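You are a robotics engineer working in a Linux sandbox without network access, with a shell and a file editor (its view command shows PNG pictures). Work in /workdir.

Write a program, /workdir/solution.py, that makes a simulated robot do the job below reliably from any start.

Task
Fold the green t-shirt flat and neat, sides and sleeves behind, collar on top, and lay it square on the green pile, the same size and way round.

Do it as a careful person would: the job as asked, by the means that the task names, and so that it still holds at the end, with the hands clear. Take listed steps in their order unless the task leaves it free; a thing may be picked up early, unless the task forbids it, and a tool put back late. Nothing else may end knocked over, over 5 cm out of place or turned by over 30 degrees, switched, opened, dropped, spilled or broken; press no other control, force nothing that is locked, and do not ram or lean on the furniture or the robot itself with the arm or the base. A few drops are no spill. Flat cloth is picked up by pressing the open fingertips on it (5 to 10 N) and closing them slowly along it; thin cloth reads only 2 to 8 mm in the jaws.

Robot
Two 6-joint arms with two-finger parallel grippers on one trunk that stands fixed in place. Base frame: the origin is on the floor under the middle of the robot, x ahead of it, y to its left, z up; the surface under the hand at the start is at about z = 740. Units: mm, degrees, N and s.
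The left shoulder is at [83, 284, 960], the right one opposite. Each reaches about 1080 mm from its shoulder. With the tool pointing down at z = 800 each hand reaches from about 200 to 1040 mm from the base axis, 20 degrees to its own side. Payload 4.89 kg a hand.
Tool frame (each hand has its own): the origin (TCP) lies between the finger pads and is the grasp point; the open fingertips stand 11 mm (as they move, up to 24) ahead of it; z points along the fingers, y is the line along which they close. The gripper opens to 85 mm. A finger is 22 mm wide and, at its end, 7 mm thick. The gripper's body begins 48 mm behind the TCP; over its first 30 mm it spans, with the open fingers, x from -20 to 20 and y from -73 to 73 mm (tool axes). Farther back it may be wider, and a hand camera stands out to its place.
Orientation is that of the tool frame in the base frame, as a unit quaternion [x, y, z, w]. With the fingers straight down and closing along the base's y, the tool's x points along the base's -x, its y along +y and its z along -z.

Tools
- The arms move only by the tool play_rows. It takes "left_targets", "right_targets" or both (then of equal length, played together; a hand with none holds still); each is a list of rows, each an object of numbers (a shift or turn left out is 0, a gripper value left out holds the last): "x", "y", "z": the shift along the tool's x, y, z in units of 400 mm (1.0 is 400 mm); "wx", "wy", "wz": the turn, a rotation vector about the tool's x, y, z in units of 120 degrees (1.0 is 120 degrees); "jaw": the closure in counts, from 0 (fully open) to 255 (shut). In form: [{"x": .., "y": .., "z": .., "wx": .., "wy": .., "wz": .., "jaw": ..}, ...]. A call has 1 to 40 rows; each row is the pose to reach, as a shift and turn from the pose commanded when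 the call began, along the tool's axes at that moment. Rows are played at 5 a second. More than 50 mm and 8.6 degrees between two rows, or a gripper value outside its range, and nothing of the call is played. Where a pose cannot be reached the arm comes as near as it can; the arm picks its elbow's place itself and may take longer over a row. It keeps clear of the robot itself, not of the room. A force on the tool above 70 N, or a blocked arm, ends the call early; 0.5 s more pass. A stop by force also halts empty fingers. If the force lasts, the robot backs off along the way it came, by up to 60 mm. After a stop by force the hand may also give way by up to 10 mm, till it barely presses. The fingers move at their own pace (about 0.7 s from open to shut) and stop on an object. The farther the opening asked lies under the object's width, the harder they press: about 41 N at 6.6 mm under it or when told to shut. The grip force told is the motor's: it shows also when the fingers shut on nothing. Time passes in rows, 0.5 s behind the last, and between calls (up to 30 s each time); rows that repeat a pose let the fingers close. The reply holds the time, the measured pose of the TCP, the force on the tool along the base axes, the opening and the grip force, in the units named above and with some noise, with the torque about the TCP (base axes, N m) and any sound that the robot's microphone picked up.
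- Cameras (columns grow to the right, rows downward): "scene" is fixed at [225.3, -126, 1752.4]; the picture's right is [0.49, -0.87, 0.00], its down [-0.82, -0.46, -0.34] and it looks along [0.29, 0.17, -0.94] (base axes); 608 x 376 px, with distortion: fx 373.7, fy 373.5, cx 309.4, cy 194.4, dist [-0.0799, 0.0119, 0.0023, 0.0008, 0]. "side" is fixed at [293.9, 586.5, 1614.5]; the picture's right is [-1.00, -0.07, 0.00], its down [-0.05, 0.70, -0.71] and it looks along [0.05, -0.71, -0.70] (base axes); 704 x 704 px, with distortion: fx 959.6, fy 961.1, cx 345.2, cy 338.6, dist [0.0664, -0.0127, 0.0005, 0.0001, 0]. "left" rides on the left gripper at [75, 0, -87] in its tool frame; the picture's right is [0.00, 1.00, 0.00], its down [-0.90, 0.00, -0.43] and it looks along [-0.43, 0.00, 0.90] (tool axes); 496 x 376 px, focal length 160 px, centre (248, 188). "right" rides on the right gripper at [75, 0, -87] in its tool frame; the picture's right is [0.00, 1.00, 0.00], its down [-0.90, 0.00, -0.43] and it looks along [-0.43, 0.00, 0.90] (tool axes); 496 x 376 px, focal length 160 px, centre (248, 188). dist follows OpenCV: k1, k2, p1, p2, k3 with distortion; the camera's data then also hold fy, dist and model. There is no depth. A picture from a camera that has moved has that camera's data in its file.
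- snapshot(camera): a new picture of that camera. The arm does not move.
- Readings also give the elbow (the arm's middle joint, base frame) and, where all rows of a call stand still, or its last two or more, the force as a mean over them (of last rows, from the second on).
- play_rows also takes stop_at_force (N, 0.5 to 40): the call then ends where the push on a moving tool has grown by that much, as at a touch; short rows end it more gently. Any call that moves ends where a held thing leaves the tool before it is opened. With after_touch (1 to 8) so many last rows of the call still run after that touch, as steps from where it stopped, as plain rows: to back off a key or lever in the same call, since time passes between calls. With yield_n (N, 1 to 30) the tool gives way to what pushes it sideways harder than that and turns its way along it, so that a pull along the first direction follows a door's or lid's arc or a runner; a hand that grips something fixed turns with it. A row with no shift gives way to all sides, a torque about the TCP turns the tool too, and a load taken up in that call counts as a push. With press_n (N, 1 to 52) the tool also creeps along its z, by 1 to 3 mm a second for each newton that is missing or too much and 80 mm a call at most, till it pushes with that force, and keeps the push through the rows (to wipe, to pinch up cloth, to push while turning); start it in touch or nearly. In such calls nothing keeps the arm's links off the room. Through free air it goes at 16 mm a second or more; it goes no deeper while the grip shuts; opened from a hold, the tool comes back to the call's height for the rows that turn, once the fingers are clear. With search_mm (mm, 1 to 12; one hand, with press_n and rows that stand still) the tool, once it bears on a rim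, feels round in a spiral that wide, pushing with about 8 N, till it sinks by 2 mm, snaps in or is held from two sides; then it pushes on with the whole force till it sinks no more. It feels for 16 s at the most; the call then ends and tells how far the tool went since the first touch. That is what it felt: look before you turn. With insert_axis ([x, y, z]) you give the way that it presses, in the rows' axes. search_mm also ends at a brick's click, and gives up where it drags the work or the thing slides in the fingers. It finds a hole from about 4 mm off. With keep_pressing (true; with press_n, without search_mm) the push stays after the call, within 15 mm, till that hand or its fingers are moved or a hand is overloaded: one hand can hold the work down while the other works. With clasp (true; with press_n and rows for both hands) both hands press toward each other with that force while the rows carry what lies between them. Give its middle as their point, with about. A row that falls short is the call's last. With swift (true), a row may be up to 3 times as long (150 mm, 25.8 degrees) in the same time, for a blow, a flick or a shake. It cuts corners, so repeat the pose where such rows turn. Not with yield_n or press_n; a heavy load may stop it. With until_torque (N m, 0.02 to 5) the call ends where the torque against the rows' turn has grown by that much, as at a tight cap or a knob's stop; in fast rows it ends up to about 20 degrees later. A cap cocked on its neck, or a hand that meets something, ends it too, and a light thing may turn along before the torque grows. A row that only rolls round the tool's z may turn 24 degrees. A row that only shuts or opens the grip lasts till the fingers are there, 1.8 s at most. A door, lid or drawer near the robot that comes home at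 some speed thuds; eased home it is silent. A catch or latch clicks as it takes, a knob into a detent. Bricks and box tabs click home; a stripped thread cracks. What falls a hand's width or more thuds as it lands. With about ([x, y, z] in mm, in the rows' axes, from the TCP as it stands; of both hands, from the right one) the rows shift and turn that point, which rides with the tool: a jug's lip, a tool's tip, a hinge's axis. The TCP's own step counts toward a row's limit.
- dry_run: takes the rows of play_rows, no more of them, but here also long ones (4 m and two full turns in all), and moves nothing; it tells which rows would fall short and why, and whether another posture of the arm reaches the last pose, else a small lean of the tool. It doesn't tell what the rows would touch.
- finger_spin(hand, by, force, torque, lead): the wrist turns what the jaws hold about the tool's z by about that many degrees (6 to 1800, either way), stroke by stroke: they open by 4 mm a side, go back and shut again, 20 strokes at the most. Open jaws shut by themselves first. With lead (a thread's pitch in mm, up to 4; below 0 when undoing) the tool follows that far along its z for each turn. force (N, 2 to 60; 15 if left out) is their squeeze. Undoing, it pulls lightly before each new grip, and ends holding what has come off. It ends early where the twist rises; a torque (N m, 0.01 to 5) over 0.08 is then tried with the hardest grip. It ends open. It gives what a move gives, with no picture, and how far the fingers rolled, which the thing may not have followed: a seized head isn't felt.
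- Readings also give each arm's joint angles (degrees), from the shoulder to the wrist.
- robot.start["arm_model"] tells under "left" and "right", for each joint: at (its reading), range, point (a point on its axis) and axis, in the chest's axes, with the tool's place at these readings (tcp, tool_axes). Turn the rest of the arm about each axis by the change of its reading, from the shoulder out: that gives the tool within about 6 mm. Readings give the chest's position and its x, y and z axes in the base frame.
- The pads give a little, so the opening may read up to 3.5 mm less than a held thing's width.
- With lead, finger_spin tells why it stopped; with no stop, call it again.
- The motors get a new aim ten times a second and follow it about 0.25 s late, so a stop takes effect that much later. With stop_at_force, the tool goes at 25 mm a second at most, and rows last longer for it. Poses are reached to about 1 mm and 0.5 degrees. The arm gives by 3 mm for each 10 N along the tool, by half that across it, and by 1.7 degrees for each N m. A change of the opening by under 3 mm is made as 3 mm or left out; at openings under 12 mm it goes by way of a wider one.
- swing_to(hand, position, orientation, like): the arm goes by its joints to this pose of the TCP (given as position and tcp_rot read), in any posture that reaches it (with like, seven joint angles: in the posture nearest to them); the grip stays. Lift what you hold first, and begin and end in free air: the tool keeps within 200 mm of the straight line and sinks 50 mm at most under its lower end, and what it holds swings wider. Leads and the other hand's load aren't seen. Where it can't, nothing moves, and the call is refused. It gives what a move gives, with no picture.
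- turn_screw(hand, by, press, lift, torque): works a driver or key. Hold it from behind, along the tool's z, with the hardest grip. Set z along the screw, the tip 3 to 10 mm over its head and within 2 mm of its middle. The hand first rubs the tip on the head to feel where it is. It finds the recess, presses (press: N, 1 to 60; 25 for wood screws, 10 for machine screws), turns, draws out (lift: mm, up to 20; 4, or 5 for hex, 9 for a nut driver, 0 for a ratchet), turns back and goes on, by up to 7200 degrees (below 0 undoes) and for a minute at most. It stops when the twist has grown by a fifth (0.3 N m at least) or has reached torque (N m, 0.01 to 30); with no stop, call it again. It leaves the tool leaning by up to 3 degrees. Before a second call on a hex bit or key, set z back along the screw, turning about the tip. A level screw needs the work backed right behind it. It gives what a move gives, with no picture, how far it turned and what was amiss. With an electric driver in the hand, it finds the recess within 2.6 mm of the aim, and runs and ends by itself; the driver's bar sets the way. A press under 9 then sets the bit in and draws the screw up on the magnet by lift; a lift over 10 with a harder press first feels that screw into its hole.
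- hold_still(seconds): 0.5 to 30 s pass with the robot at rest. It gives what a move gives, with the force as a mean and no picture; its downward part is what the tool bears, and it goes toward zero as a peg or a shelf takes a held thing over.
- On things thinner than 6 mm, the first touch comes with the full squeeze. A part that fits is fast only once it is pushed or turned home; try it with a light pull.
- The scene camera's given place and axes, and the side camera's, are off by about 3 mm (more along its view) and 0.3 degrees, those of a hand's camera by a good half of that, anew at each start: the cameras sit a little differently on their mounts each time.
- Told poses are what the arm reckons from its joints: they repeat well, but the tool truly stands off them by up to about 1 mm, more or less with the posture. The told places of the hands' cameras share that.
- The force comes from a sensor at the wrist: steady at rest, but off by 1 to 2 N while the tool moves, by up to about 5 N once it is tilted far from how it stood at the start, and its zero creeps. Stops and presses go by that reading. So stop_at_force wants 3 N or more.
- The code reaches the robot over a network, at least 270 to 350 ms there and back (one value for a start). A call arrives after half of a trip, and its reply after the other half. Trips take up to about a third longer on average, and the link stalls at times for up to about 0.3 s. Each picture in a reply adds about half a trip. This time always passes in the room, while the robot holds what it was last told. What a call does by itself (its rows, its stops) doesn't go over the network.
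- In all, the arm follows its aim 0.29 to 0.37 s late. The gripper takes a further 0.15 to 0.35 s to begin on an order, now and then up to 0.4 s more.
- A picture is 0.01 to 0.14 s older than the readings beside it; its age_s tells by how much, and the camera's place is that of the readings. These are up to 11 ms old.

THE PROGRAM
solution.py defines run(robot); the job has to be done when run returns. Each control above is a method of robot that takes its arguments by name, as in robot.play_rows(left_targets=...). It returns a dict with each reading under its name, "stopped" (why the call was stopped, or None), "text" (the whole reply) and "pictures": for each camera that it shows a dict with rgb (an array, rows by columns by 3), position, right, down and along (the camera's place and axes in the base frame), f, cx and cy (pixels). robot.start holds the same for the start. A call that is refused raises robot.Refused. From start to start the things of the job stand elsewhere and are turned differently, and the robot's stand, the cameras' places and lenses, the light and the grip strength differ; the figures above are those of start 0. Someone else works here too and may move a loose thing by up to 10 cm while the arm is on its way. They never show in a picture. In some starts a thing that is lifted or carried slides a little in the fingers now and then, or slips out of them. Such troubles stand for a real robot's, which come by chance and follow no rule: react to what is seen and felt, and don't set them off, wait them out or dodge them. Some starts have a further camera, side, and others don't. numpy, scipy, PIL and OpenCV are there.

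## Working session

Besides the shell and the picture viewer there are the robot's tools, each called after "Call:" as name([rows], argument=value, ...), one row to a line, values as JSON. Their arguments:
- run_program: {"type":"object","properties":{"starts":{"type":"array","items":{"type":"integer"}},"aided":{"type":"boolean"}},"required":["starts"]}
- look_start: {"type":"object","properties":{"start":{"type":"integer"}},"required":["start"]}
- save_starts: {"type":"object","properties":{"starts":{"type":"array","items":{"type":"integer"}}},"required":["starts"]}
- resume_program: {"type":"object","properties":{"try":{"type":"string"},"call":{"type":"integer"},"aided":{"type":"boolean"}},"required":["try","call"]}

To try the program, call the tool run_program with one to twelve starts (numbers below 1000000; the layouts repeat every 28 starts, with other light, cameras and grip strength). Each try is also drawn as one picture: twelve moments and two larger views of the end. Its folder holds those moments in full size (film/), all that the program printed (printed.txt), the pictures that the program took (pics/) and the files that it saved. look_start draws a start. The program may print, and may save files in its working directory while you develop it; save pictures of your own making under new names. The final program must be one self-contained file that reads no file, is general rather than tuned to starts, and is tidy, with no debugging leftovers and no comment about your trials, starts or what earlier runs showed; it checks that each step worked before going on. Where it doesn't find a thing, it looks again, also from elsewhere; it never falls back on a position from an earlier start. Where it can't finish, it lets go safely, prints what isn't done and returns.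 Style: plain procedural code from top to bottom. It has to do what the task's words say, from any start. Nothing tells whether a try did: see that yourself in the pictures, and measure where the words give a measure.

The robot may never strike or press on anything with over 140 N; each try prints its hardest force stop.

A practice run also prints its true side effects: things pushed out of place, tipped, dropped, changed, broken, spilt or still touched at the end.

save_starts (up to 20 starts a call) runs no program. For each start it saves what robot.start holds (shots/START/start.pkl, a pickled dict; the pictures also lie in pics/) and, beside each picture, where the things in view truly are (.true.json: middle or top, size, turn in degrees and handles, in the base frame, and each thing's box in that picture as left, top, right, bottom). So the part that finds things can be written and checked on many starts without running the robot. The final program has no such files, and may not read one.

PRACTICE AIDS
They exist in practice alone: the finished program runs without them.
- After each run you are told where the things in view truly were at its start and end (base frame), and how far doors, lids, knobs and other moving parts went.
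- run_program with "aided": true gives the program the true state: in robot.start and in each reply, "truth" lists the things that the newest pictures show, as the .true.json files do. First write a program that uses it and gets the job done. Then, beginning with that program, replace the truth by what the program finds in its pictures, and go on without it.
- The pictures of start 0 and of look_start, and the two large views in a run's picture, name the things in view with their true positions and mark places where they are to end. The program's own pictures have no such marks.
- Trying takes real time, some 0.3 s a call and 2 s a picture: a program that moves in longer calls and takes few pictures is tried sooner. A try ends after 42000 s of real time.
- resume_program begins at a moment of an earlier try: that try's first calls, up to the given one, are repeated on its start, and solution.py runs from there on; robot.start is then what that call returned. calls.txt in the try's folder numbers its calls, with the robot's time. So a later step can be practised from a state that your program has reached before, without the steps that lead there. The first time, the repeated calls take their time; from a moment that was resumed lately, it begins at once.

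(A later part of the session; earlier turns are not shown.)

```bash
cd /workdir; cat > summ.py <<'E'
import pickle, json, numpy as np, cv2, glob, os
ids=sorted(int(x) for x in os.listdir('shots'))
ims=[]
for i in ids:
    d=pickle.load(open(f'shots/{i}/start.pkl','rb'))
    s=d['pictures']['scene']
    print(i, list(d['pictures']), s['rgb'].shape, s['position'], s['along'], s['f'], d['chest position'], d['left_position'], d['right_position'])
    seen={}
    for f in glob.glob(f'shots/{i}/pics/*.true.json'):
        for t in json.load(open(f))['things']:
            t.pop('box',None); seen[json.dumps(t)]=t
    for t in seen.values():
        t.pop('corners',None);t.pop('own_corners',None)
        print('     ',t)
    im=cv2.resize(s['rgb'][...,::-1],(480,300)); cv2.putText(im,str(i),(5,25),0,1,(0,0,255),2); ims.append(im)
for k in range(0,len(ims),12):
    g=ims[k:k+12]
    while len(g)<12: g.append(np.zeros_like(ims[0]))
    cv2.imwrite(f'pics/m{k//12}.png',np.vstack([np.hstack(g[j:j+4]) for j in range(0,12,4)]))
E
python3 summ.py
```

```text
0 ['scene', 'right', 'left', 'side'] (376, 608, 3) [ 225.3 -126.  1752.4] [ 0.2943  0.1659 -0.9412] 373.7 [-0.0, 0.0, 959.9] [608.7, 376.8, 1084.7] [563.4, -228.8, 1058.4]
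      {'name': 'green t-shirt', 'centre': [404.0, 13.0, 766.0], 'top_z': 820.0, 'lies_open': 0.2, 'neck': [454.0, 38.0, 742.0]}
      {'name': 'folded green t-shirt', 'centre': [486.0, -365.0, 771.0], 'size': [215.0, 244.0, 21.0], 'yaw': -114.0, 'tilt': 0, 'foot_top_z': [761.0, 781.0]}
      {'name': 'folded green t-shirt', 'centre': [481.0, -367.0, 750.0], 'size': [215.0, 244.0, 21.0], 'yaw': -117.0, 'tilt': 0, 'foot_top_z': [738.0, 762.0]}
1 ['scene', 'right', 'left', 'side'] (376, 608, 3) [  74.1 -172.  1694.9] [ 0.4211  0.0333 -0.9064] 485.6 [-0.0, 0.0, 960.0] [541.4, 144.9, 1020.4] [630.4, -377.5, 1077.7]
      {'name': 'green t-shirt', 'centre': [366.0, -85.0, 766.0], 'top_z': 820.0, 'lies_open': 0.2, 'neck': [416.0, -63.0, 742.0]}
      {'name': 'folded green t-shirt', 'centre': [428.0, -357.0, 771.0], 'size': [215.0, 244.0, 21.0], 'yaw': -75.0, 'tilt': 0, 'foot_top_z': [761.0, 781.0]}
      {'name': 'folded green t-shirt', 'centre': [430.0, -358.0, 750.0], 'size': [215.0, 244.0, 21.0], 'yaw': -78.0, 'tilt': 0, 'foot_top_z': [738.0, 762.0]}
2 ['scene', 'right', 'left', 'side'] (376, 608, 3) [ 180.5  -84.4 1676.8] [ 0.3845  0.0971 -0.918 ] 485.6 [-0.1, -0.0, 960.0] [537.3, 297.5, 1064.7] [654.5, -232.8, 1051.2]
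      {'name': 'green t-shirt', 'centre': [557.0, 42.0, 766.0], 'top_z': 820.0, 'lies_open': 0.2, 'neck': [588.0, 88.0, 742.0]}
      {'name': 'folded green t-shirt', 'centre': [616.0, -265.0, 771.0], 'size': [215.0, 244.0, 21.0], 'yaw': -105.0, 'tilt': 0, 'foot_top_z': [761.0, 781.0]}
      {'name': 'folded green t-shirt', 'centre': [612.0, -275.0, 750.0], 'size': [215.0, 244.0, 21.0], 'yaw': -108.0, 'tilt': 0, 'foot_top_z': [738.0, 762.0]}
3 ['scene', 'right', 'left', 'side'] (376, 608, 3) [ 292.8   91.3 1698.9] [ 0.3647 -0.2092 -0.9073] 472.1 [0.0, 0.0, 960.1] [623.7, 176.4, 1016.9] [655.6, -425.5, 1053.8]
      {'name': 'green t-shirt', 'centre': [592.0, -86.0, 766.0], 'top_z': 820.0, 'lies_open': 0.2, 'neck': [631.0, -47.0, 742.0]}
      {'name': 'folded green t-shirt', 'centre': [620.0, -555.0, 771.0], 'size': [215.0, 244.0, 21.0], 'yaw': -79.0, 'tilt': 0, 'foot_top_z': [761.0, 781.0]}
      {'name': 'folded green t-shirt', 'centre': [623.0, -556.0, 750.0], 'size': [215.0, 244.0, 21.0], 'yaw': -81.0, 'tilt': 0, 'foot_top_z': [738.0, 762.0]}
4 ['scene', 'right', 'left', 'side'] (376, 608, 3) [ 195.4   92.9 1720.1] [ 0.4235 -0.0529 -0.9043] 485.6 [-0.1, 0.0, 959.9] [609.2, 338.4, 1066.7] [707.0, -322.1, 1038.0]
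      {'name': 'green t-shirt', 'centre': [555.0, -35.0, 766.0], 'top_z': 820.0, 'lies_open': 0.2, 'neck': [588.0, 9.0, 742.0]}
      {'name': 'folded green t-shirt', 'centre': [586.0, -389.0, 771.0], 'size': [215.0, 244.0, 21.0], 'yaw': -82.0, 'tilt': 0, 'foot_top_z': [761.0, 781.0]}
      {'name': 'folded green t-shirt', 'centre': [589.0, -392.0, 750.0], 'size': [215.0, 244.0, 21.0], 'yaw': -85.0, 'tilt': 0, 'foot_top_z': [738.0, 762.0]}
5 ['scene', 'right', 'left', 'side'] (376, 608, 3) [ 914.2   16.6 1628. ] [-0.3923 -0.0082 -0.9198] 485.6 [0.0, 0.0, 960.0] [507.2, 238.4, 1041.5] [522.8, -202.5, 1090.3]
      {'name': 'green t-shirt', 'centre': [705.0, 26.0, 766.0], 'top_z': 820.0, 'lies_open': 0.2, 'neck': [749.0, 61.0, 742.0]}
      {'name': 'folded green t-shirt', 'centre': [734.0, -291.0, 771.0], 'size': [215.0, 244.0, 21.0], 'yaw': -89.0, 'tilt': 0, 'foot_top_z': [761.0, 781.0]}
      {'name': 'folded green t-shirt', 'centre': [732.0, -299.0, 750.0], 'size': [215.0, 244.0, 21.0], 'yaw': -92.0, 'tilt': 0, 'foot_top_z': [738.0, 762.0]}
6 ['scene', 'right', 'left', 'side'] (376, 608, 3) [ 862.3  217.7 1689.6] [-0.2773 -0.0671 -0.9584] 485.6 [-0.1, -0.0, 959.9] [630.4, 411.3, 1095.2] [600.6, -134.2, 1058.6]
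      {'name': 'green t-shirt', 'centre': [801.0, 141.0, 766.0], 'top_z': 820.0, 'lies_open': 0.2, 'neck': [827.0, 190.0, 742.0]}
      {'name': 'folded green t-shirt', 'centre': [906.0, -247.0, 771.0], 'size': [215.0, 244.0, 21.0], 'yaw': -95.0, 'tilt': 0, 'foot_top_z': [761.0, 781.0]}
      {'name': 'folded green t-shirt', 'centre': [903.0, -259.0, 750.0], 'size': [215.0, 244.0, 21.0], 'yaw': -97.0, 'tilt': 0, 'foot_top_z': [738.0, 762.0]}
7 ['scene', 'right', 'left', 'side'] (376, 608, 3) [ 257.2  -31.  1644. ] [ 0.251   0.0197 -0.9678] 485.6 [0.2, -0.0, 960.0] [515.3, 221.5, 1012.6] [522.5, -203.5, 1043.5]
      {'name': 'green t-shirt', 'centre': [526.0, 5.0, 766.0], 'top_z': 820.0, 'lies_open': 0.2, 'neck': [571.0, 37.0, 742.0]}
      {'name': 'folded green t-shirt', 'centre': [583.0, -383.0, 771.0], 'size': [215.0, 244.0, 21.0], 'yaw': -107.0, 'tilt': 0, 'foot_top_z': [761.0, 781.0]}
      {'name': 'folded green t-shirt', 'centre': [579.0, -391.0, 750.0], 'size': [215.0, 244.0, 21.0], 'yaw': -110.0, 'tilt': 0, 'foot_top_z': [738.0, 762.0]}
8 ['scene', 'right', 'left', 'side'] (376, 608, 3) [  86.6  155.9 1729.6] [ 0.363   0.0189 -0.9316] 485.6 [-0.1, 0.0, 960.1] [574.6, 530.2, 1005.8] [597.7, -109.1, 1040.2]
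      {'name': 'green t-shirt', 'centre': [461.0, 93.0, 766.0], 'top_z': 820.0, 'lies_open': 0.21, 'neck': [503.0, 130.0, 742.0]}
      {'name': 'folded green t-shirt', 'centre': [483.0, -262.0, 771.0], 'size': [215.0, 244.0, 21.0], 'yaw': -113.0, 'tilt': 0, 'foot_top_z': [761.0, 781.0]}
      {'name': 'folded green t-shirt', 'centre': [478.0, -265.0, 750.0], 'size': [215.0, 244.0, 21.0], 'yaw': -115.0, 'tilt': 0, 'foot_top_z': [738.0, 762.0]}
9 ['scene', 'right', 'left', 'side'] (376, 608, 3) [ 150.1 -109.3 1644.2] [ 0.4176  0.0943 -0.9037] 451.4 [-0.0, -0.1, 960.1] [598.8, 181.0, 1087.1] [524.7, -199.1, 1041.6]
      {'name': 'green t-shirt', 'centre': [474.0, -42.0, 766.0], 'top_z': 820.0, 'lies_open': 0.21, 'neck': [526.0, -22.0, 742.0]}
      {'name': 'folded green t-shirt', 'centre': [457.0, -395.0, 771.0], 'size': [215.0, 244.0, 21.0], 'yaw': -93.0, 'tilt': 0, 'foot_top_z': [761.0, 781.0]}
      {'name': 'folded green t-shirt', 'centre': [454.0, -406.0, 750.0], 'size': [215.0, 244.0, 21.0], 'yaw': -95.0, 'tilt': 0, 'foot_top_z': [738.0, 762.0]}
10 ['scene', 'right', 'left', 'side'] (376, 608, 3) [ 216.9  -96.6 1665.8] [ 0.3633  0.068  -0.9292] 485.6 [0.1, 0.0, 960.2] [511.9, 228.2, 1085.9] [609.2, -287.8, 1077.3]
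      {'name': 'green t-shirt', 'centre': [631.0, -44.0, 766.0], 'top_z': 820.0, 'lies_open': 0.21, 'neck': [683.0, -26.0, 742.0]}
      {'name': 'folded green t-shirt', 'centre': [659.0, -412.0, 771.0], 'size': [215.0, 244.0, 21.0], 'yaw': -62.0, 'tilt': 0, 'foot_top_z': [761.0, 781.0]}
      {'name': 'folded green t-shirt', 'centre': [662.0, -419.0, 750.0], 'size': [215.0, 244.0, 21.0], 'yaw': -65.0, 'tilt': 0, 'foot_top_z': [738.0, 762.0]}
11 ['scene', 'right', 'left', 'side'] (376, 608, 3) [ 281.5   96.6 1669.6] [ 0.3272  0.023  -0.9447] 485.6 [-0.1, -0.0, 959.9] [561.8, 395.6, 1007.4] [548.3, -116.6, 1107.6]
      {'name': 'green t-shirt', 'centre': [597.0, 30.0, 766.0], 'top_z': 820.0, 'lies_open': 0.2, 'neck': [644.0, 60.0, 742.0]}
      {'name': 'folded green t-shirt', 'centre': [648.0, -232.0, 771.0], 'size': [215.0, 244.0, 21.0], 'yaw': -105.0, 'tilt': 0, 'foot_top_z': [761.0, 781.0]}
      {'name': 'folded green t-shirt', 'centre': [643.0, -241.0, 750.0], 'size': [215.0, 244.0, 21.0], 'yaw': -108.0, 'tilt': 0, 'foot_top_z': [738.0, 762.0]}
12 ['scene', 'right', 'left', 'side'] (376, 608, 3) [ 879.   279.8 1649.1] [-0.3917 -0.1376 -0.9097] 485.6 [-0.0, 0.1, 960.0] [641.8, 452.7, 1026.9] [539.5, -153.4, 1007.1]
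      {'name': 'green t-shirt', 'centre': [747.0, 117.0, 766.0], 'top_z': 820.0, 'lies_open': 0.2, 'neck': [781.0, 160.0, 742.0]}
      {'name': 'folded green t-shirt', 'centre': [698.0, -286.0, 771.0], 'size': [215.0, 244.0, 21.0], 'yaw': -109.0, 'tilt': 0, 'foot_top_z': [761.0, 781.0]}
      {'name': 'folded green t-shirt', 'centre': [694.0, -292.0, 750.0], 'size': [215.0, 244.0, 21.0], 'yaw': -111.0, 'tilt': 0, 'foot_top_z': [738.0, 762.0]}
13 ['scene', 'right', 'left', 'side'] (376, 608, 3) [ 852.6 -102.5 1665.1] [-0.2965  0.1121 -0.9484] 485.6 [-0.1, 0.2, 960.1] [633.7, 277.1, 1049.3] [575.5, -255.7, 1087.9]
      {'name': 'green t-shirt', 'centre': [720.0, 30.0, 766.0], 'top_z': 820.0, 'lies_open': 0.2, 'neck': [768.0, 57.0, 742.0]}
      {'name': 'folded green t-shirt', 'centre': [777.0, -309.0, 771.0], 'size': [215.0, 244.0, 21.0], 'yaw': -107.0, 'tilt': 0, 'foot_top_z': [761.0, 781.0]}
      {'name': 'folded green t-shirt', 'centre': [773.0, -316.0, 750.0], 'size': [215.0, 244.0, 21.0], 'yaw': -110.0, 'tilt': 0, 'foot_top_z': [738.0, 762.0]}
14 ['scene', 'right', 'left', 'side'] (376, 608, 3) [ 237.2  202.6 1644.6] [ 0.3368  0.0216 -0.9413] 485.6 [0.1, -0.1, 959.9] [482.8, 455.2, 1044.3] [560.3, -4.7, 1081.4]
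      {'name': 'green t-shirt', 'centre': [590.0, 167.0, 766.0], 'top_z': 820.0, 'lies_open': 0.2, 'neck': [614.0, 217.0, 742.0]}
      {'name': 'folded green t-shirt', 'centre': [641.0, -230.0, 771.0], 'size': [215.0, 244.0, 21.0], 'yaw': -72.0, 'tilt': 0, 'foot_top_z': [761.0, 781.0]}
      {'name': 'folded green t-shirt', 'centre': [643.0, -232.0, 750.0], 'size': [215.0, 244.0, 21.0], 'yaw': -74.0, 'tilt': 0, 'foot_top_z': [738.0, 762.0]}
15 ['scene', 'right', 'left', 'side'] (376, 608, 3) [ 248.2  110.2 1740.2] [ 0.2863  0.086  -0.9543] 418.7 [0.1, -0.1, 959.9] [529.9, 551.8, 1090.1] [641.1, -83.6, 997.9]
      {'name': 'green t-shirt', 'centre': [472.0, 232.0, 766.0], 'top_z': 820.0, 'lies_open': 0.2, 'neck': [517.0, 265.0, 742.0]}
      {'name': 'folded green t-shirt', 'centre': [500.0, -120.0, 771.0], 'size': [215.0, 244.0, 21.0], 'yaw': -75.0, 'tilt': 0, 'foot_top_z': [761.0, 781.0]}
      {'name': 'folded green t-shirt', 'centre': [503.0, -122.0, 750.0], 'size': [215.0, 244.0, 21.0], 'yaw': -77.0, 'tilt': 0, 'foot_top_z': [738.0, 762.0]}
16 ['scene', 'right', 'left', 'side'] (376, 608, 3) [ 211.6  116.6 1719.9] [ 0.3045 -0.0184 -0.9523] 470.4 [0.0, -0.1, 959.8] [562.6, 340.6, 1077.2] [564.3, -198.6, 1083.5]
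      {'name': 'green t-shirt', 'centre': [406.0, -13.0, 766.0], 'top_z': 820.0, 'lies_open': 0.21, 'neck': [440.0, 30.0, 742.0]}
      {'name': 'folded green t-shirt', 'centre': [565.0, -277.0, 771.0], 'size': [215.0, 244.0, 21.0], 'yaw': -59.0, 'tilt': 0, 'foot_top_z': [761.0, 781.0]}
      {'name': 'folded green t-shirt', 'centre': [568.0, -285.0, 750.0], 'size': [215.0, 244.0, 21.0], 'yaw': -61.0, 'tilt': 0, 'foot_top_z': [738.0, 762.0]}
17 ['scene', 'right', 'left', 'side'] (376, 608, 3) [ 328.3 -137.4 1734.4] [ 0.2229  0.0133 -0.9747] 314.3 [0.1, -0.1, 959.9] [604.2, 117.8, 1008.7] [591.4, -370.5, 1074.4]
      {'name': 'green t-shirt', 'centre': [443.0, -71.0, 766.0], 'top_z': 820.0, 'lies_open': 0.2, 'neck': [492.0, -45.0, 742.0]}
      {'name': 'folded green t-shirt', 'centre': [416.0, -391.0, 771.0], 'size': [215.0, 244.0, 21.0], 'yaw': -68.0, 'tilt': 0, 'foot_top_z': [761.0, 781.0]}
      {'name': 'folded green t-shirt', 'centre': [418.0, -396.0, 750.0], 'size': [215.0, 244.0, 21.0], 'yaw': -70.0, 'tilt': 0, 'foot_top_z': [738.0, 762.0]}
18 ['scene', 'right', 'left', 'side'] (376, 608, 3) [ 125.8  126.2 1697.8] [ 0.4066 -0.0268 -0.9132] 485.6 [0.2, -0.1, 960.0] [660.5, 342.2, 1053.7] [650.4, -213.8, 1002.8]
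      {'name': 'green t-shirt', 'centre': [427.0, 59.0, 766.0], 'top_z': 820.0, 'lies_open': 0.2, 'neck': [448.0, 110.0, 742.0]}
      {'name': 'folded green t-shirt', 'centre': [485.0, -265.0, 771.0], 'size': [215.0, 244.0, 21.0], 'yaw': -82.0, 'tilt': 0, 'foot_top_z': [761.0, 781.0]}
      {'name': 'folded green t-shirt', 'centre': [487.0, -267.0, 750.0], 'size': [215.0, 244.0, 21.0], 'yaw': -84.0, 'tilt': 0, 'foot_top_z': [738.0, 762.0]}
19 ['scene', 'right', 'left', 'side'] (376, 608, 3) [ 233.8 -225.2 1731.3] [ 0.2863  0.0582 -0.9564] 485.6 [-0.0, 0.1, 960.0] [541.7, 146.1, 1012.9] [696.5, -392.5, 1053.5]
      {'name': 'green t-shirt', 'centre': [517.0, 11.0, 766.0], 'top_z': 820.0, 'lies_open': 0.2, 'neck': [561.0, 45.0, 742.0]}
      {'name': 'folded green t-shirt', 'centre': [433.0, -369.0, 771.0], 'size': [215.0, 244.0, 21.0], 'yaw': -72.0, 'tilt': 0, 'foot_top_z': [761.0, 781.0]}
      {'name': 'folded green t-shirt', 'centre': [436.0, -370.0, 750.0], 'size': [215.0, 244.0, 21.0], 'yaw': -74.0, 'tilt': 0, 'foot_top_z': [738.0, 762.0]}
20 ['scene', 'right', 'left', 'side'] (376, 608, 3) [ 423.   -75.2 1702.8] [ 0.1892 -0.1146 -0.9752] 465.8 [0.0, -0.1, 959.9] [529.8, 184.2, 1097.7] [681.8, -343.9, 1069.9]
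      {'name': 'green t-shirt', 'centre': [667.0, 26.0, 766.0], 'top_z': 820.0, 'lies_open': 0.2, 'neck': [702.0, 69.0, 742.0]}
      {'name': 'folded green t-shirt', 'centre': [644.0, -474.0, 771.0], 'size': [215.0, 244.0, 21.0], 'yaw': -65.0, 'tilt': 0, 'foot_top_z': [761.0, 781.0]}
      {'name': 'folded green t-shirt', 'centre': [646.0, -481.0, 750.0], 'size': [215.0, 244.0, 21.0], 'yaw': -67.0, 'tilt': 0, 'foot_top_z': [738.0, 762.0]}
21 ['scene', 'right', 'left', 'side'] (376, 608, 3) [ 314.4 -134.5 1737.6] [ 0.2355  0.0515 -0.9705] 406.1 [-0.0, -0.0, 960.1] [555.1, 225.7, 1062.5] [680.6, -278.4, 1067.5]
      {'name': 'green t-shirt', 'centre': [451.0, -32.0, 766.0], 'top_z': 820.0, 'lies_open': 0.2, 'neck': [501.0, -10.0, 742.0]}
      {'name': 'folded green t-shirt', 'centre': [457.0, -385.0, 771.0], 'size': [215.0, 244.0, 21.0], 'yaw': -98.0, 'tilt': 0, 'foot_top_z': [761.0, 781.0]}
      {'name': 'folded green t-shirt', 'centre': [453.0, -399.0, 750.0], 'size': [215.0, 244.0, 21.0], 'yaw': -101.0, 'tilt': 0, 'foot_top_z': [738.0, 762.0]}
22 ['scene', 'right', 'left', 'side'] (376, 608, 3) [ 309.1 -155.3 1637. ] [ 0.274   0.1223 -0.9539] 485.6 [0.1, -0.2, 959.9] [537.7, 159.1, 1042.2] [503.7, -245.3, 1105.1]
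      {'name': 'green t-shirt', 'centre': [507.0, 17.0, 766.0], 'top_z': 820.0, 'lies_open': 0.21, 'neck': [544.0, 59.0, 742.0]}
      {'name': 'folded green t-shirt', 'centre': [603.0, -454.0, 771.0], 'size': [215.0, 244.0, 21.0], 'yaw': -111.0, 'tilt': 0, 'foot_top_z': [761.0, 781.0]}
      {'name': 'folded green t-shirt', 'centre': [599.0, -458.0, 750.0], 'size': [215.0, 244.0, 21.0], 'yaw': -114.0, 'tilt': 0, 'foot_top_z': [738.0, 762.0]}
23 ['scene', 'right', 'left', 'side'] (376, 608, 3) [ 538.6 -159.6 1718.5] [-0.1628 -0.1706 -0.9718] 485.6 [0.0, 0.0, 960.2] [644.5, 54.7, 1005.5] [445.8, -516.5, 1066.5]
      {'name': 'green t-shirt', 'centre': [535.0, -173.0, 766.0], 'top_z': 820.0, 'lies_open': 0.21, 'neck': [574.0, -134.0, 742.0]}
      {'name': 'folded green t-shirt', 'centre': [582.0, -604.0, 771.0], 'size': [215.0, 244.0, 21.0], 'yaw': -71.0, 'tilt': 0, 'foot_top_z': [761.0, 781.0]}
      {'name': 'folded green t-shirt', 'centre': [584.0, -606.0, 750.0], 'size': [215.0, 244.0, 21.0], 'yaw': -73.0, 'tilt': 0, 'foot_top_z': [738.0, 762.0]}
24 ['scene', 'right', 'left', 'side'] (376, 608, 3) [ 457.2  181.  1728.6] [ 0.181  -0.1362 -0.974 ] 485.6 [-0.0, -0.0, 960.2] [693.6, 340.6, 1054.2] [525.9, -195.2, 1039.0]
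      {'name': 'green t-shirt', 'centre': [546.0, 41.0, 766.0], 'top_z': 820.0, 'lies_open': 0.2, 'neck': [580.0, 84.0, 742.0]}
      {'name': 'folded green t-shirt', 'centre': [540.0, -440.0, 771.0], 'size': [215.0, 244.0, 21.0], 'yaw': -73.0, 'tilt': 0, 'foot_top_z': [761.0, 781.0]}
      {'name': 'folded green t-shirt', 'centre': [542.0, -442.0, 750.0], 'size': [215.0, 244.0, 21.0], 'yaw': -75.0, 'tilt': 0, 'foot_top_z': [738.0, 762.0]}
25 ['scene', 'right', 'left', 'side'] (376, 608, 3) [ 346.3  103.5 1617.9] [ 0.3886 -0.1687 -0.9058] 485.6 [0.0, -0.1, 959.9] [587.6, 212.8, 1045.2] [615.3, -239.9, 1104.2]
      {'name': 'green t-shirt', 'centre': [681.0, 86.0, 766.0], 'top_z': 820.0, 'lies_open': 0.2, 'neck': [723.0, 122.0, 742.0]}
      {'name': 'folded green t-shirt', 'centre': [759.0, -379.0, 771.0], 'size': [215.0, 244.0, 21.0], 'yaw': -84.0, 'tilt': 0, 'foot_top_z': [761.0, 781.0]}
      {'name': 'folded green t-shirt', 'centre': [761.0, -383.0, 750.0], 'size': [215.0, 244.0, 21.0], 'yaw': -86.0, 'tilt': 0, 'foot_top_z': [738.0, 762.0]}
26 ['scene', 'right', 'left', 'side'] (376, 608, 3) [ 222.2   19.4 1688.6] [ 0.2189 -0.037  -0.975 ] 447.6 [0.0, -0.1, 960.1] [552.9, 229.9, 1050.8] [534.8, -167.5, 1102.8]
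      {'name': 'green t-shirt', 'centre': [406.0, -15.0, 766.0], 'top_z': 820.0, 'lies_open': 0.2, 'neck': [458.0, 5.0, 742.0]}
      {'name': 'folded green t-shirt', 'centre': [523.0, -392.0, 771.0], 'size': [215.0, 244.0, 21.0], 'yaw': -84.0, 'tilt': 0, 'foot_top_z': [761.0, 781.0]}
      {'name': 'folded green t-shirt', 'centre': [526.0, -397.0, 750.0], 'size': [215.0, 244.0, 21.0], 'yaw': -87.0, 'tilt': 0, 'foot_top_z': [738.0, 762.0]}
27 ['scene', 'right', 'left', 'side'] (376, 608, 3) [ 355.3  -45.1 1651.5] [ 0.1434  0.0785 -0.9865] 485.6 [0.0, -0.0, 959.9] [545.9, 125.5, 1070.3] [534.5, -316.8, 1028.3]
      {'name': 'green t-shirt', 'centre': [606.0, -108.0, 766.0], 'top_z': 820.0, 'lies_open': 0.2, 'neck': [658.0, -89.0, 742.0]}
      {'name': 'folded green t-shirt', 'centre': [641.0, -443.0, 771.0], 'size': [215.0, 244.0, 21.0], 'yaw': -96.0, 'tilt': 0, 'foot_top_z': [761.0, 781.0]}
      {'name': 'folded green t-shirt', 'centre': [638.0, -456.0, 750.0], 'size': [215.0, 244.0, 21.0], 'yaw': -98.0, 'tilt': 0, 'foot_top_z': [738.0, 762.0]}
28 ['scene', 'right', 'left', 'side'] (376, 608, 3) [ 166.  -112.8 1708.3] [ 0.3832  0.1081 -0.9173] 388.0 [0.0, 0.1, 959.9] [603.5, 303.1, 1077.8] [656.7, -210.7, 1050.9]
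      {'name': 'green t-shirt', 'centre': [404.0, 13.0, 766.0], 'top_z': 820.0, 'lies_open': 0.2, 'neck': [454.0, 38.0, 742.0]}
      {'name': 'folded green t-shirt', 'centre': [486.0, -365.0, 771.0], 'size': [215.0, 244.0, 21.0], 'yaw': -114.0, 'tilt': 0, 'foot_top_z': [761.0, 781.0]}
      {'name': 'folded green t-shirt', 'centre': [481.0, -367.0, 750.0], 'size': [215.0, 244.0, 21.0], 'yaw': -117.0, 'tilt': 0, 'foot_top_z': [738.0, 762.0]}
29 ['scene', 'right', 'left', 'side'] (376, 608, 3) [ 320.   -89.4 1767.1] [ 0.0749  0.227  -0.971 ] 485.6 [-0.1, -0.2, 960.0] [596.2, 184.0, 1079.1] [493.7, -378.7, 1102.1]
      {'name': 'green t-shirt', 'centre': [366.0, -85.0, 766.0], 'top_z': 820.0, 'lies_open': 0.2, 'neck': [416.0, -63.0, 742.0]}
      {'name': 'folded green t-shirt', 'centre': [428.0, -357.0, 771.0], 'size': [215.0, 244.0, 21.0], 'yaw': -75.0, 'tilt': 0, 'foot_top_z': [761.0, 781.0]}
      {'name': 'folded green t-shirt', 'centre': [430.0, -358.0, 750.0], 'size': [215.0, 244.0, 21.0], 'yaw': -78.0, 'tilt': 0, 'foot_top_z': [738.0, 762.0]}
30 ['scene', 'right', 'left', 'side'] (376, 608, 3) [ 221.4  -36.6 1653.9] [ 0.3185  0.0908 -0.9436] 485.6 [0.1, 0.0, 960.0] [522.9, 322.2, 1006.7] [588.6, -158.6, 1026.1]
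      {'name': 'green t-shirt', 'centre': [557.0, 42.0, 766.0], 'top_z': 820.0, 'lies_open': 0.2, 'neck': [588.0, 88.0, 742.0]}
      {'name': 'folded green t-shirt', 'centre': [616.0, -265.0, 771.0], 'size': [215.0, 244.0, 21.0], 'yaw': -105.0, 'tilt': 0, 'foot_top_z': [761.0, 781.0]}
      {'name': 'folded green t-shirt', 'centre': [612.0, -275.0, 750.0], 'size': [215.0, 244.0, 21.0], 'yaw': -108.0, 'tilt': 0, 'foot_top_z': [738.0, 762.0]}
31 ['scene', 'right', 'left', 'side'] (376, 608, 3) [ 399.8   60.9 1730.9] [ 0.2707 -0.2055 -0.9405] 430.8 [0.0, -0.1, 960.1] [620.1, 164.9, 1066.3] [636.4, -478.2, 1040.8]
      {'name': 'green t-shirt', 'centre': [592.0, -86.0, 766.0], 'top_z': 820.0, 'lies_open': 0.2, 'neck': [631.0, -47.0, 742.0]}
      {'name': 'folded green t-shirt', 'centre': [620.0, -555.0, 771.0], 'size': [215.0, 244.0, 21.0], 'yaw': -79.0, 'tilt': 0, 'foot_top_z': [761.0, 781.0]}
      {'name': 'folded green t-shirt', 'centre': [623.0, -557.0, 750.0], 'size': [215.0, 244.0, 21.0], 'yaw': -81.0, 'tilt': 0, 'foot_top_z': [738.0, 762.0]}
56 ['scene', 'right', 'left', 'side'] (376, 608, 3) [ 263.7  170.2 1754. ] [ 0.2339 -0.0163 -0.9721] 386.0 [-0.0, -0.0, 959.9] [647.7, 351.1, 1065.6] [530.0, -183.2, 1022.6]
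      {'name': 'green t-shirt', 'centre': [404.0, 13.0, 766.0], 'top_z': 820.0, 'lies_open': 0.2, 'neck': [454.0, 38.0, 742.0]}
      {'name': 'folded green t-shirt', 'centre': [486.0, -365.0, 771.0], 'size': [215.0, 244.0, 21.0], 'yaw': -114.0, 'tilt': 0, 'foot_top_z': [761.0, 781.0]}
      {'name': 'folded green t-shirt', 'centre': [481.0, -367.0, 750.0], 'size': [215.0, 244.0, 21.0], 'yaw': -117.0, 'tilt': 0, 'foot_top_z': [738.0, 762.0]}
57 ['scene', 'right', 'left', 'side'] (376, 608, 3) [ 163.2 -185.7 1773.7] [ 0.2919 -0.0046 -0.9564] 461.3 [0.1, 0.2, 960.1] [580.8, 170.7, 999.6] [645.1, -481.7, 1053.3]
      {'name': 'green t-shirt', 'centre': [366.0, -85.0, 766.0], 'top_z': 820.0, 'lies_open': 0.2, 'neck': [416.0, -63.0, 742.0]}
      {'name': 'folded green t-shirt', 'centre': [428.0, -357.0, 771.0], 'size': [215.0, 244.0, 21.0], 'yaw': -75.0, 'tilt': 0, 'foot_top_z': [761.0, 781.0]}
      {'name': 'folded green t-shirt', 'centre': [430.0, -358.0, 750.0], 'size': [215.0, 244.0, 21.0], 'yaw': -78.0, 'tilt': 0, 'foot_top_z': [738.0, 762.0]}
```

```bash
cd /workdir; ls . pics
```

```text
.:
pics
shots
start0
summ.py

pics:
m0.png
m1.png
m2.png
```

View /workdir/pics/m0.png

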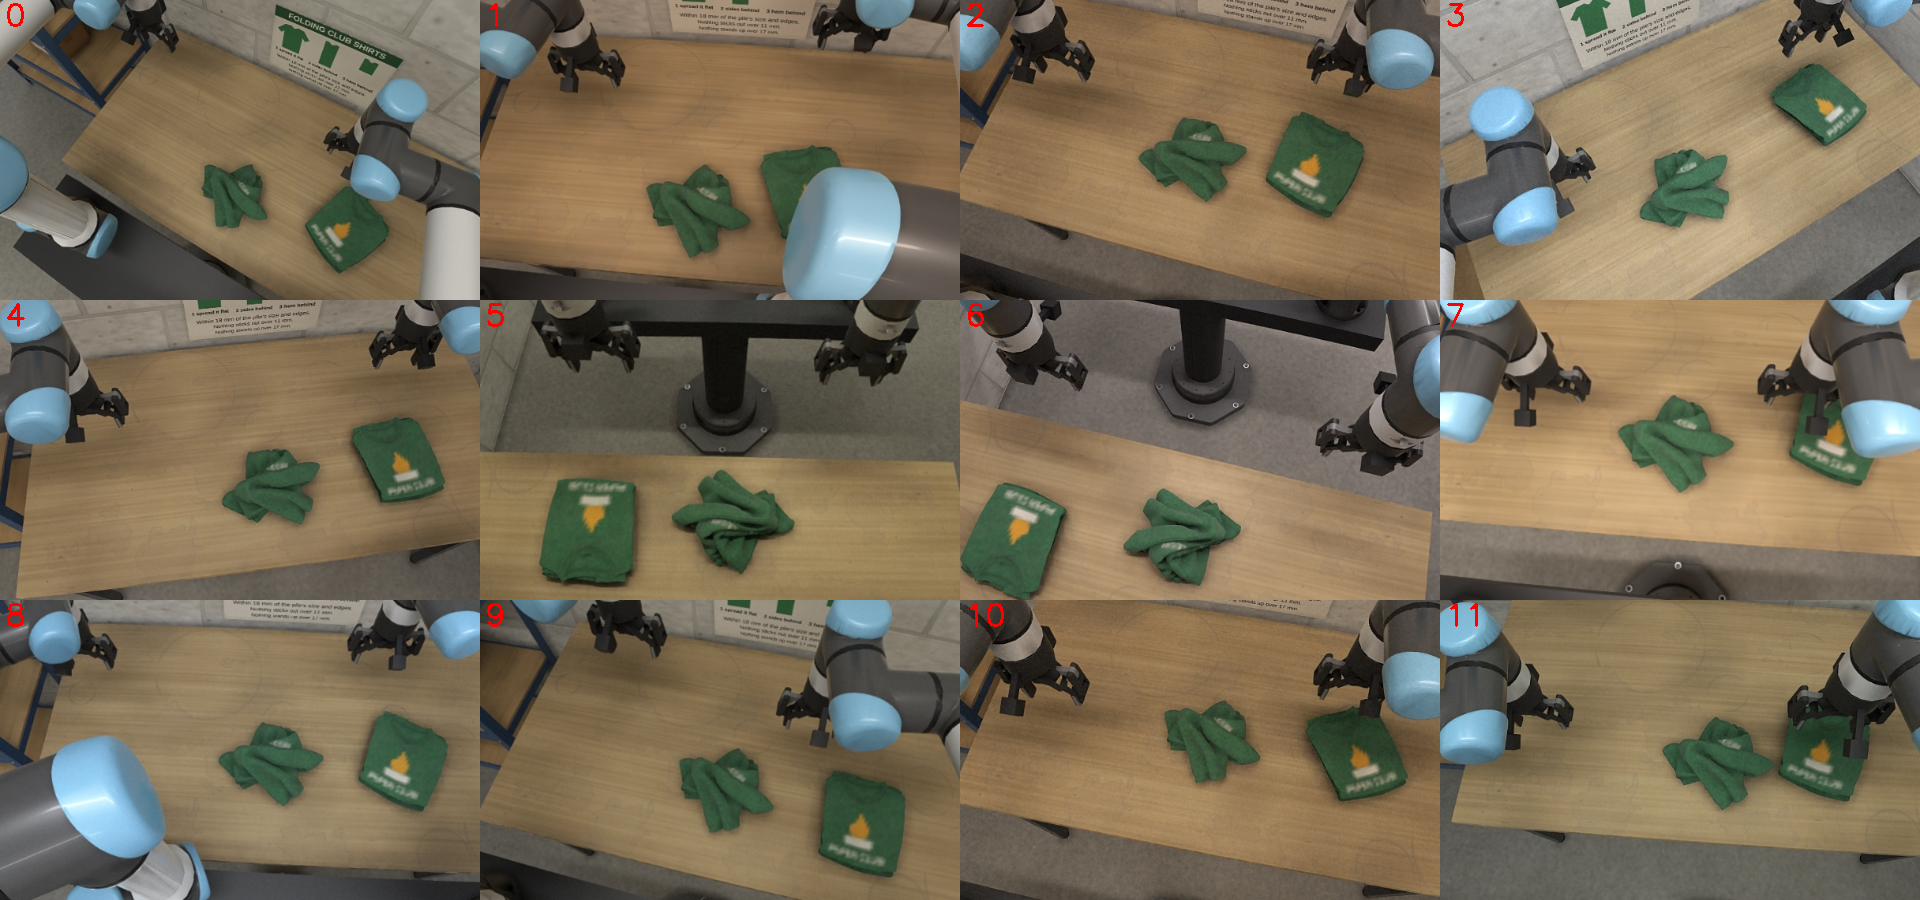

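View /workdir/pics/m1.png

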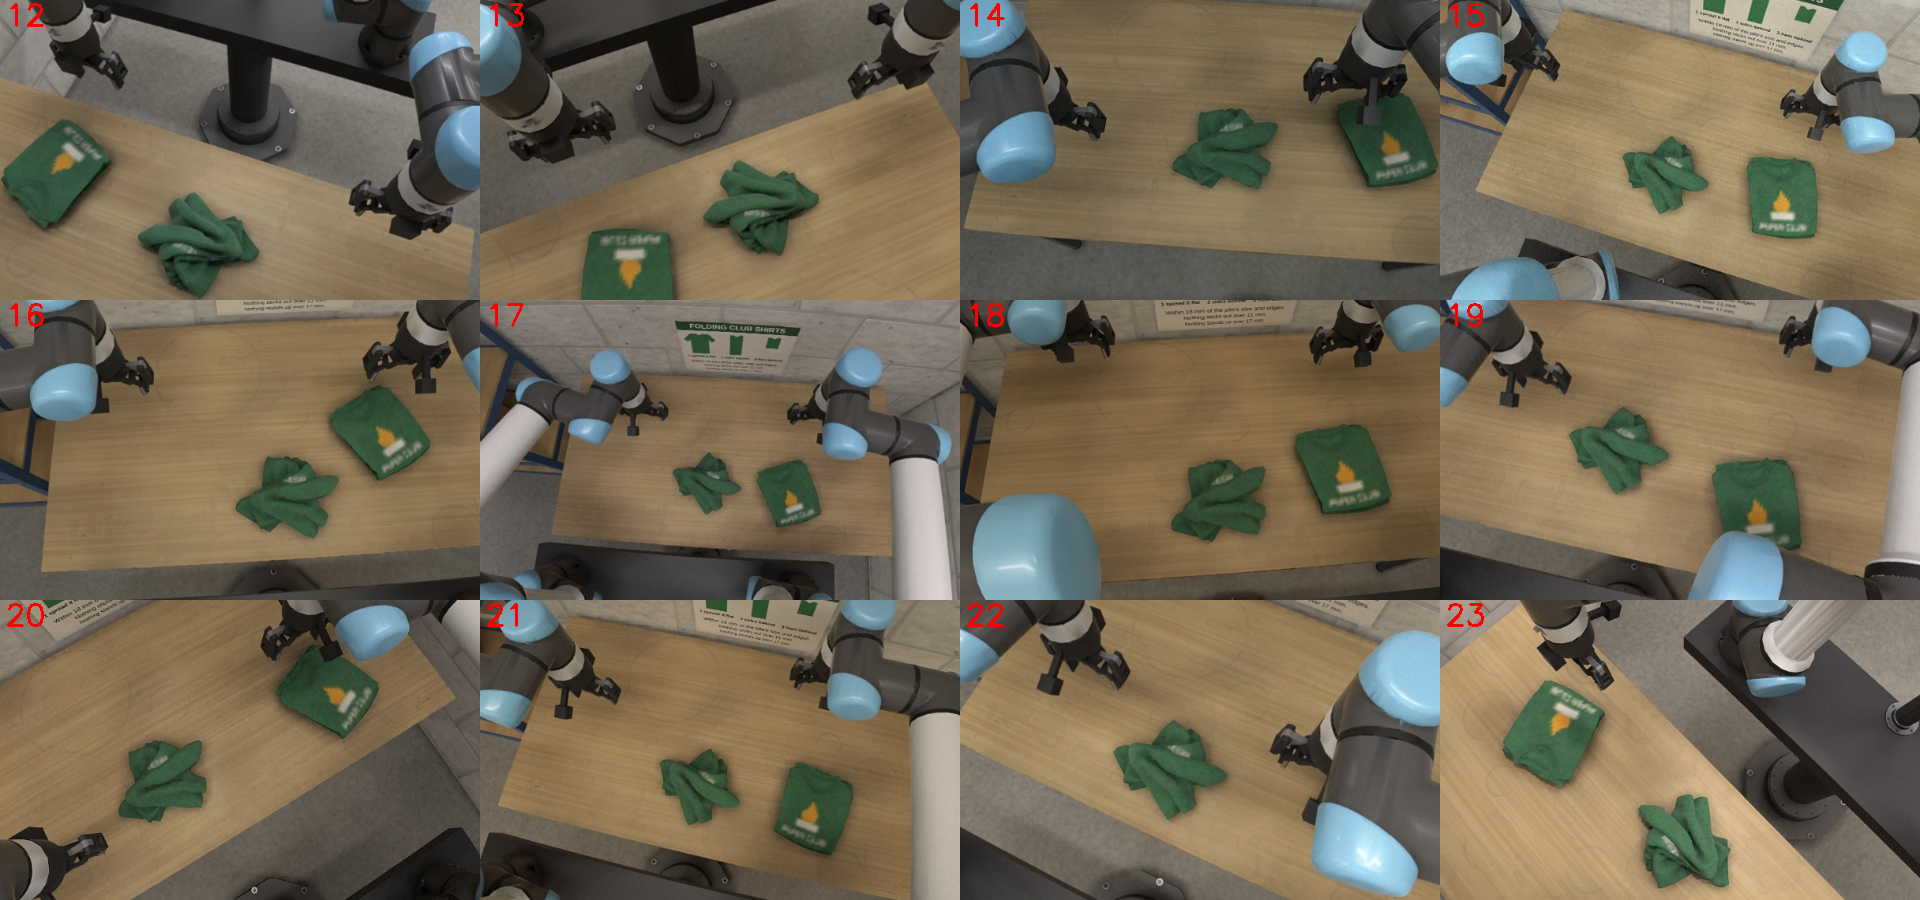

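```bash
cd /workdir; cat > geo.py <<'E'
import numpy as np, cv2
def project(pic, P):
    P=np.asarray(P,float); d=P-np.asarray(pic['position'])
    z=d@np.asarray(pic['along']); z=np.where(z>1,z,np.nan)
    x=d@np.asarray(pic['right'])/z; y=d@np.asarray(pic['down'])/z
    if 'dist' in pic:
        k1,k2,p1,p2,k3=pic['dist']; r2=x*x+y*y
        r2=np.where(r2<2.0,r2,np.nan)
        k=1+k1*r2+k2*r2*r2+k3*r2**3
        x,y=x*k+2*p1*x*y+p2*(r2+2*x*x), y*k+p1*(r2+2*y*y)+2*p2*x*y
    return np.stack([pic['cx']+pic['f']*x, pic['cy']+pic.get('fy',pic['f'])*y],-1)
def top(pic,z=740,x0=1300,y0=900,w=1800,h=1200,s=2):
    r,c=np.mgrid[0:h//s,0:w//s]
    P=np.stack([x0-r*s,y0-c*s,np.full(r.shape,z)],-1)
    uv=np.nan_to_num(project(pic,P),nan=-10).astype(np.float32)
    return cv2.remap(pic['rgb'],uv[...,0],uv[...,1],cv2.INTER_LINEAR)
E
cat > t1.py <<'E'
import pickle, numpy as np, cv2
from geo import *
ims=[]
for i in range(28):
    d=pickle.load(open(f'shots/{i}/start.pkl','rb'))
    out=None
    for k in ['scene','side','left','right']:
        t=top(d['pictures'][k],s=4)
        if out is None: out=t
        else:
            hsv=cv2.cvtColor(out,cv2.COLOR_RGB2HSV); h2=cv2.cvtColor(t,cv2.COLOR_RGB2HSV)
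            m=(out.sum(-1)==0)|((hsv[...,1]<70)&(h2[...,1]>70)&(h2[...,2]>60))
            out[m]=t[m]
    out=out[...,::-1].copy()
    for x in range(200,1300,200): cv2.line(out,(0,(1300-x)//4),(450,(1300-x)//4),(255,255,255),1); cv2.putText(out,str(x),(0,(1300-x)//4),0,.35,(0,255,255),1)
    for y in range(-800,900,400): cv2.line(out,((900-y)//4,0),((900-y)//4,300),(255,255,255),1)
    cv2.putText(out,str(i),(5,25),0,1,(0,0,255),2); ims.append(out)
for k in range(2):
    g=ims[k*16:k*16+16]
    while len(g)<16: g.append(ims[0]*0)
    cv2.imwrite(f'pics/t{k}.png',np.vstack([np.hstack(g[j:j+4]) for j in range(0,16,4)]))
d=pickle.load(open(f'shots/3/start.pkl','rb'))
a=d['pictures']['scene']['rgb'][0:110,140:380,::-1]
d=pickle.load(open(f'shots/0/start.pkl','rb'))
b=d['pictures']['scene']['rgb'][0:140,300:540,::-1]
cv2.imwrite('pics/poster.png',cv2.resize(np.vstack([a,b]),None,fx=4,fy=4,interpolation=cv2.INTER_CUBIC))
E
python3 t1.py
```

```text
(no output)
```

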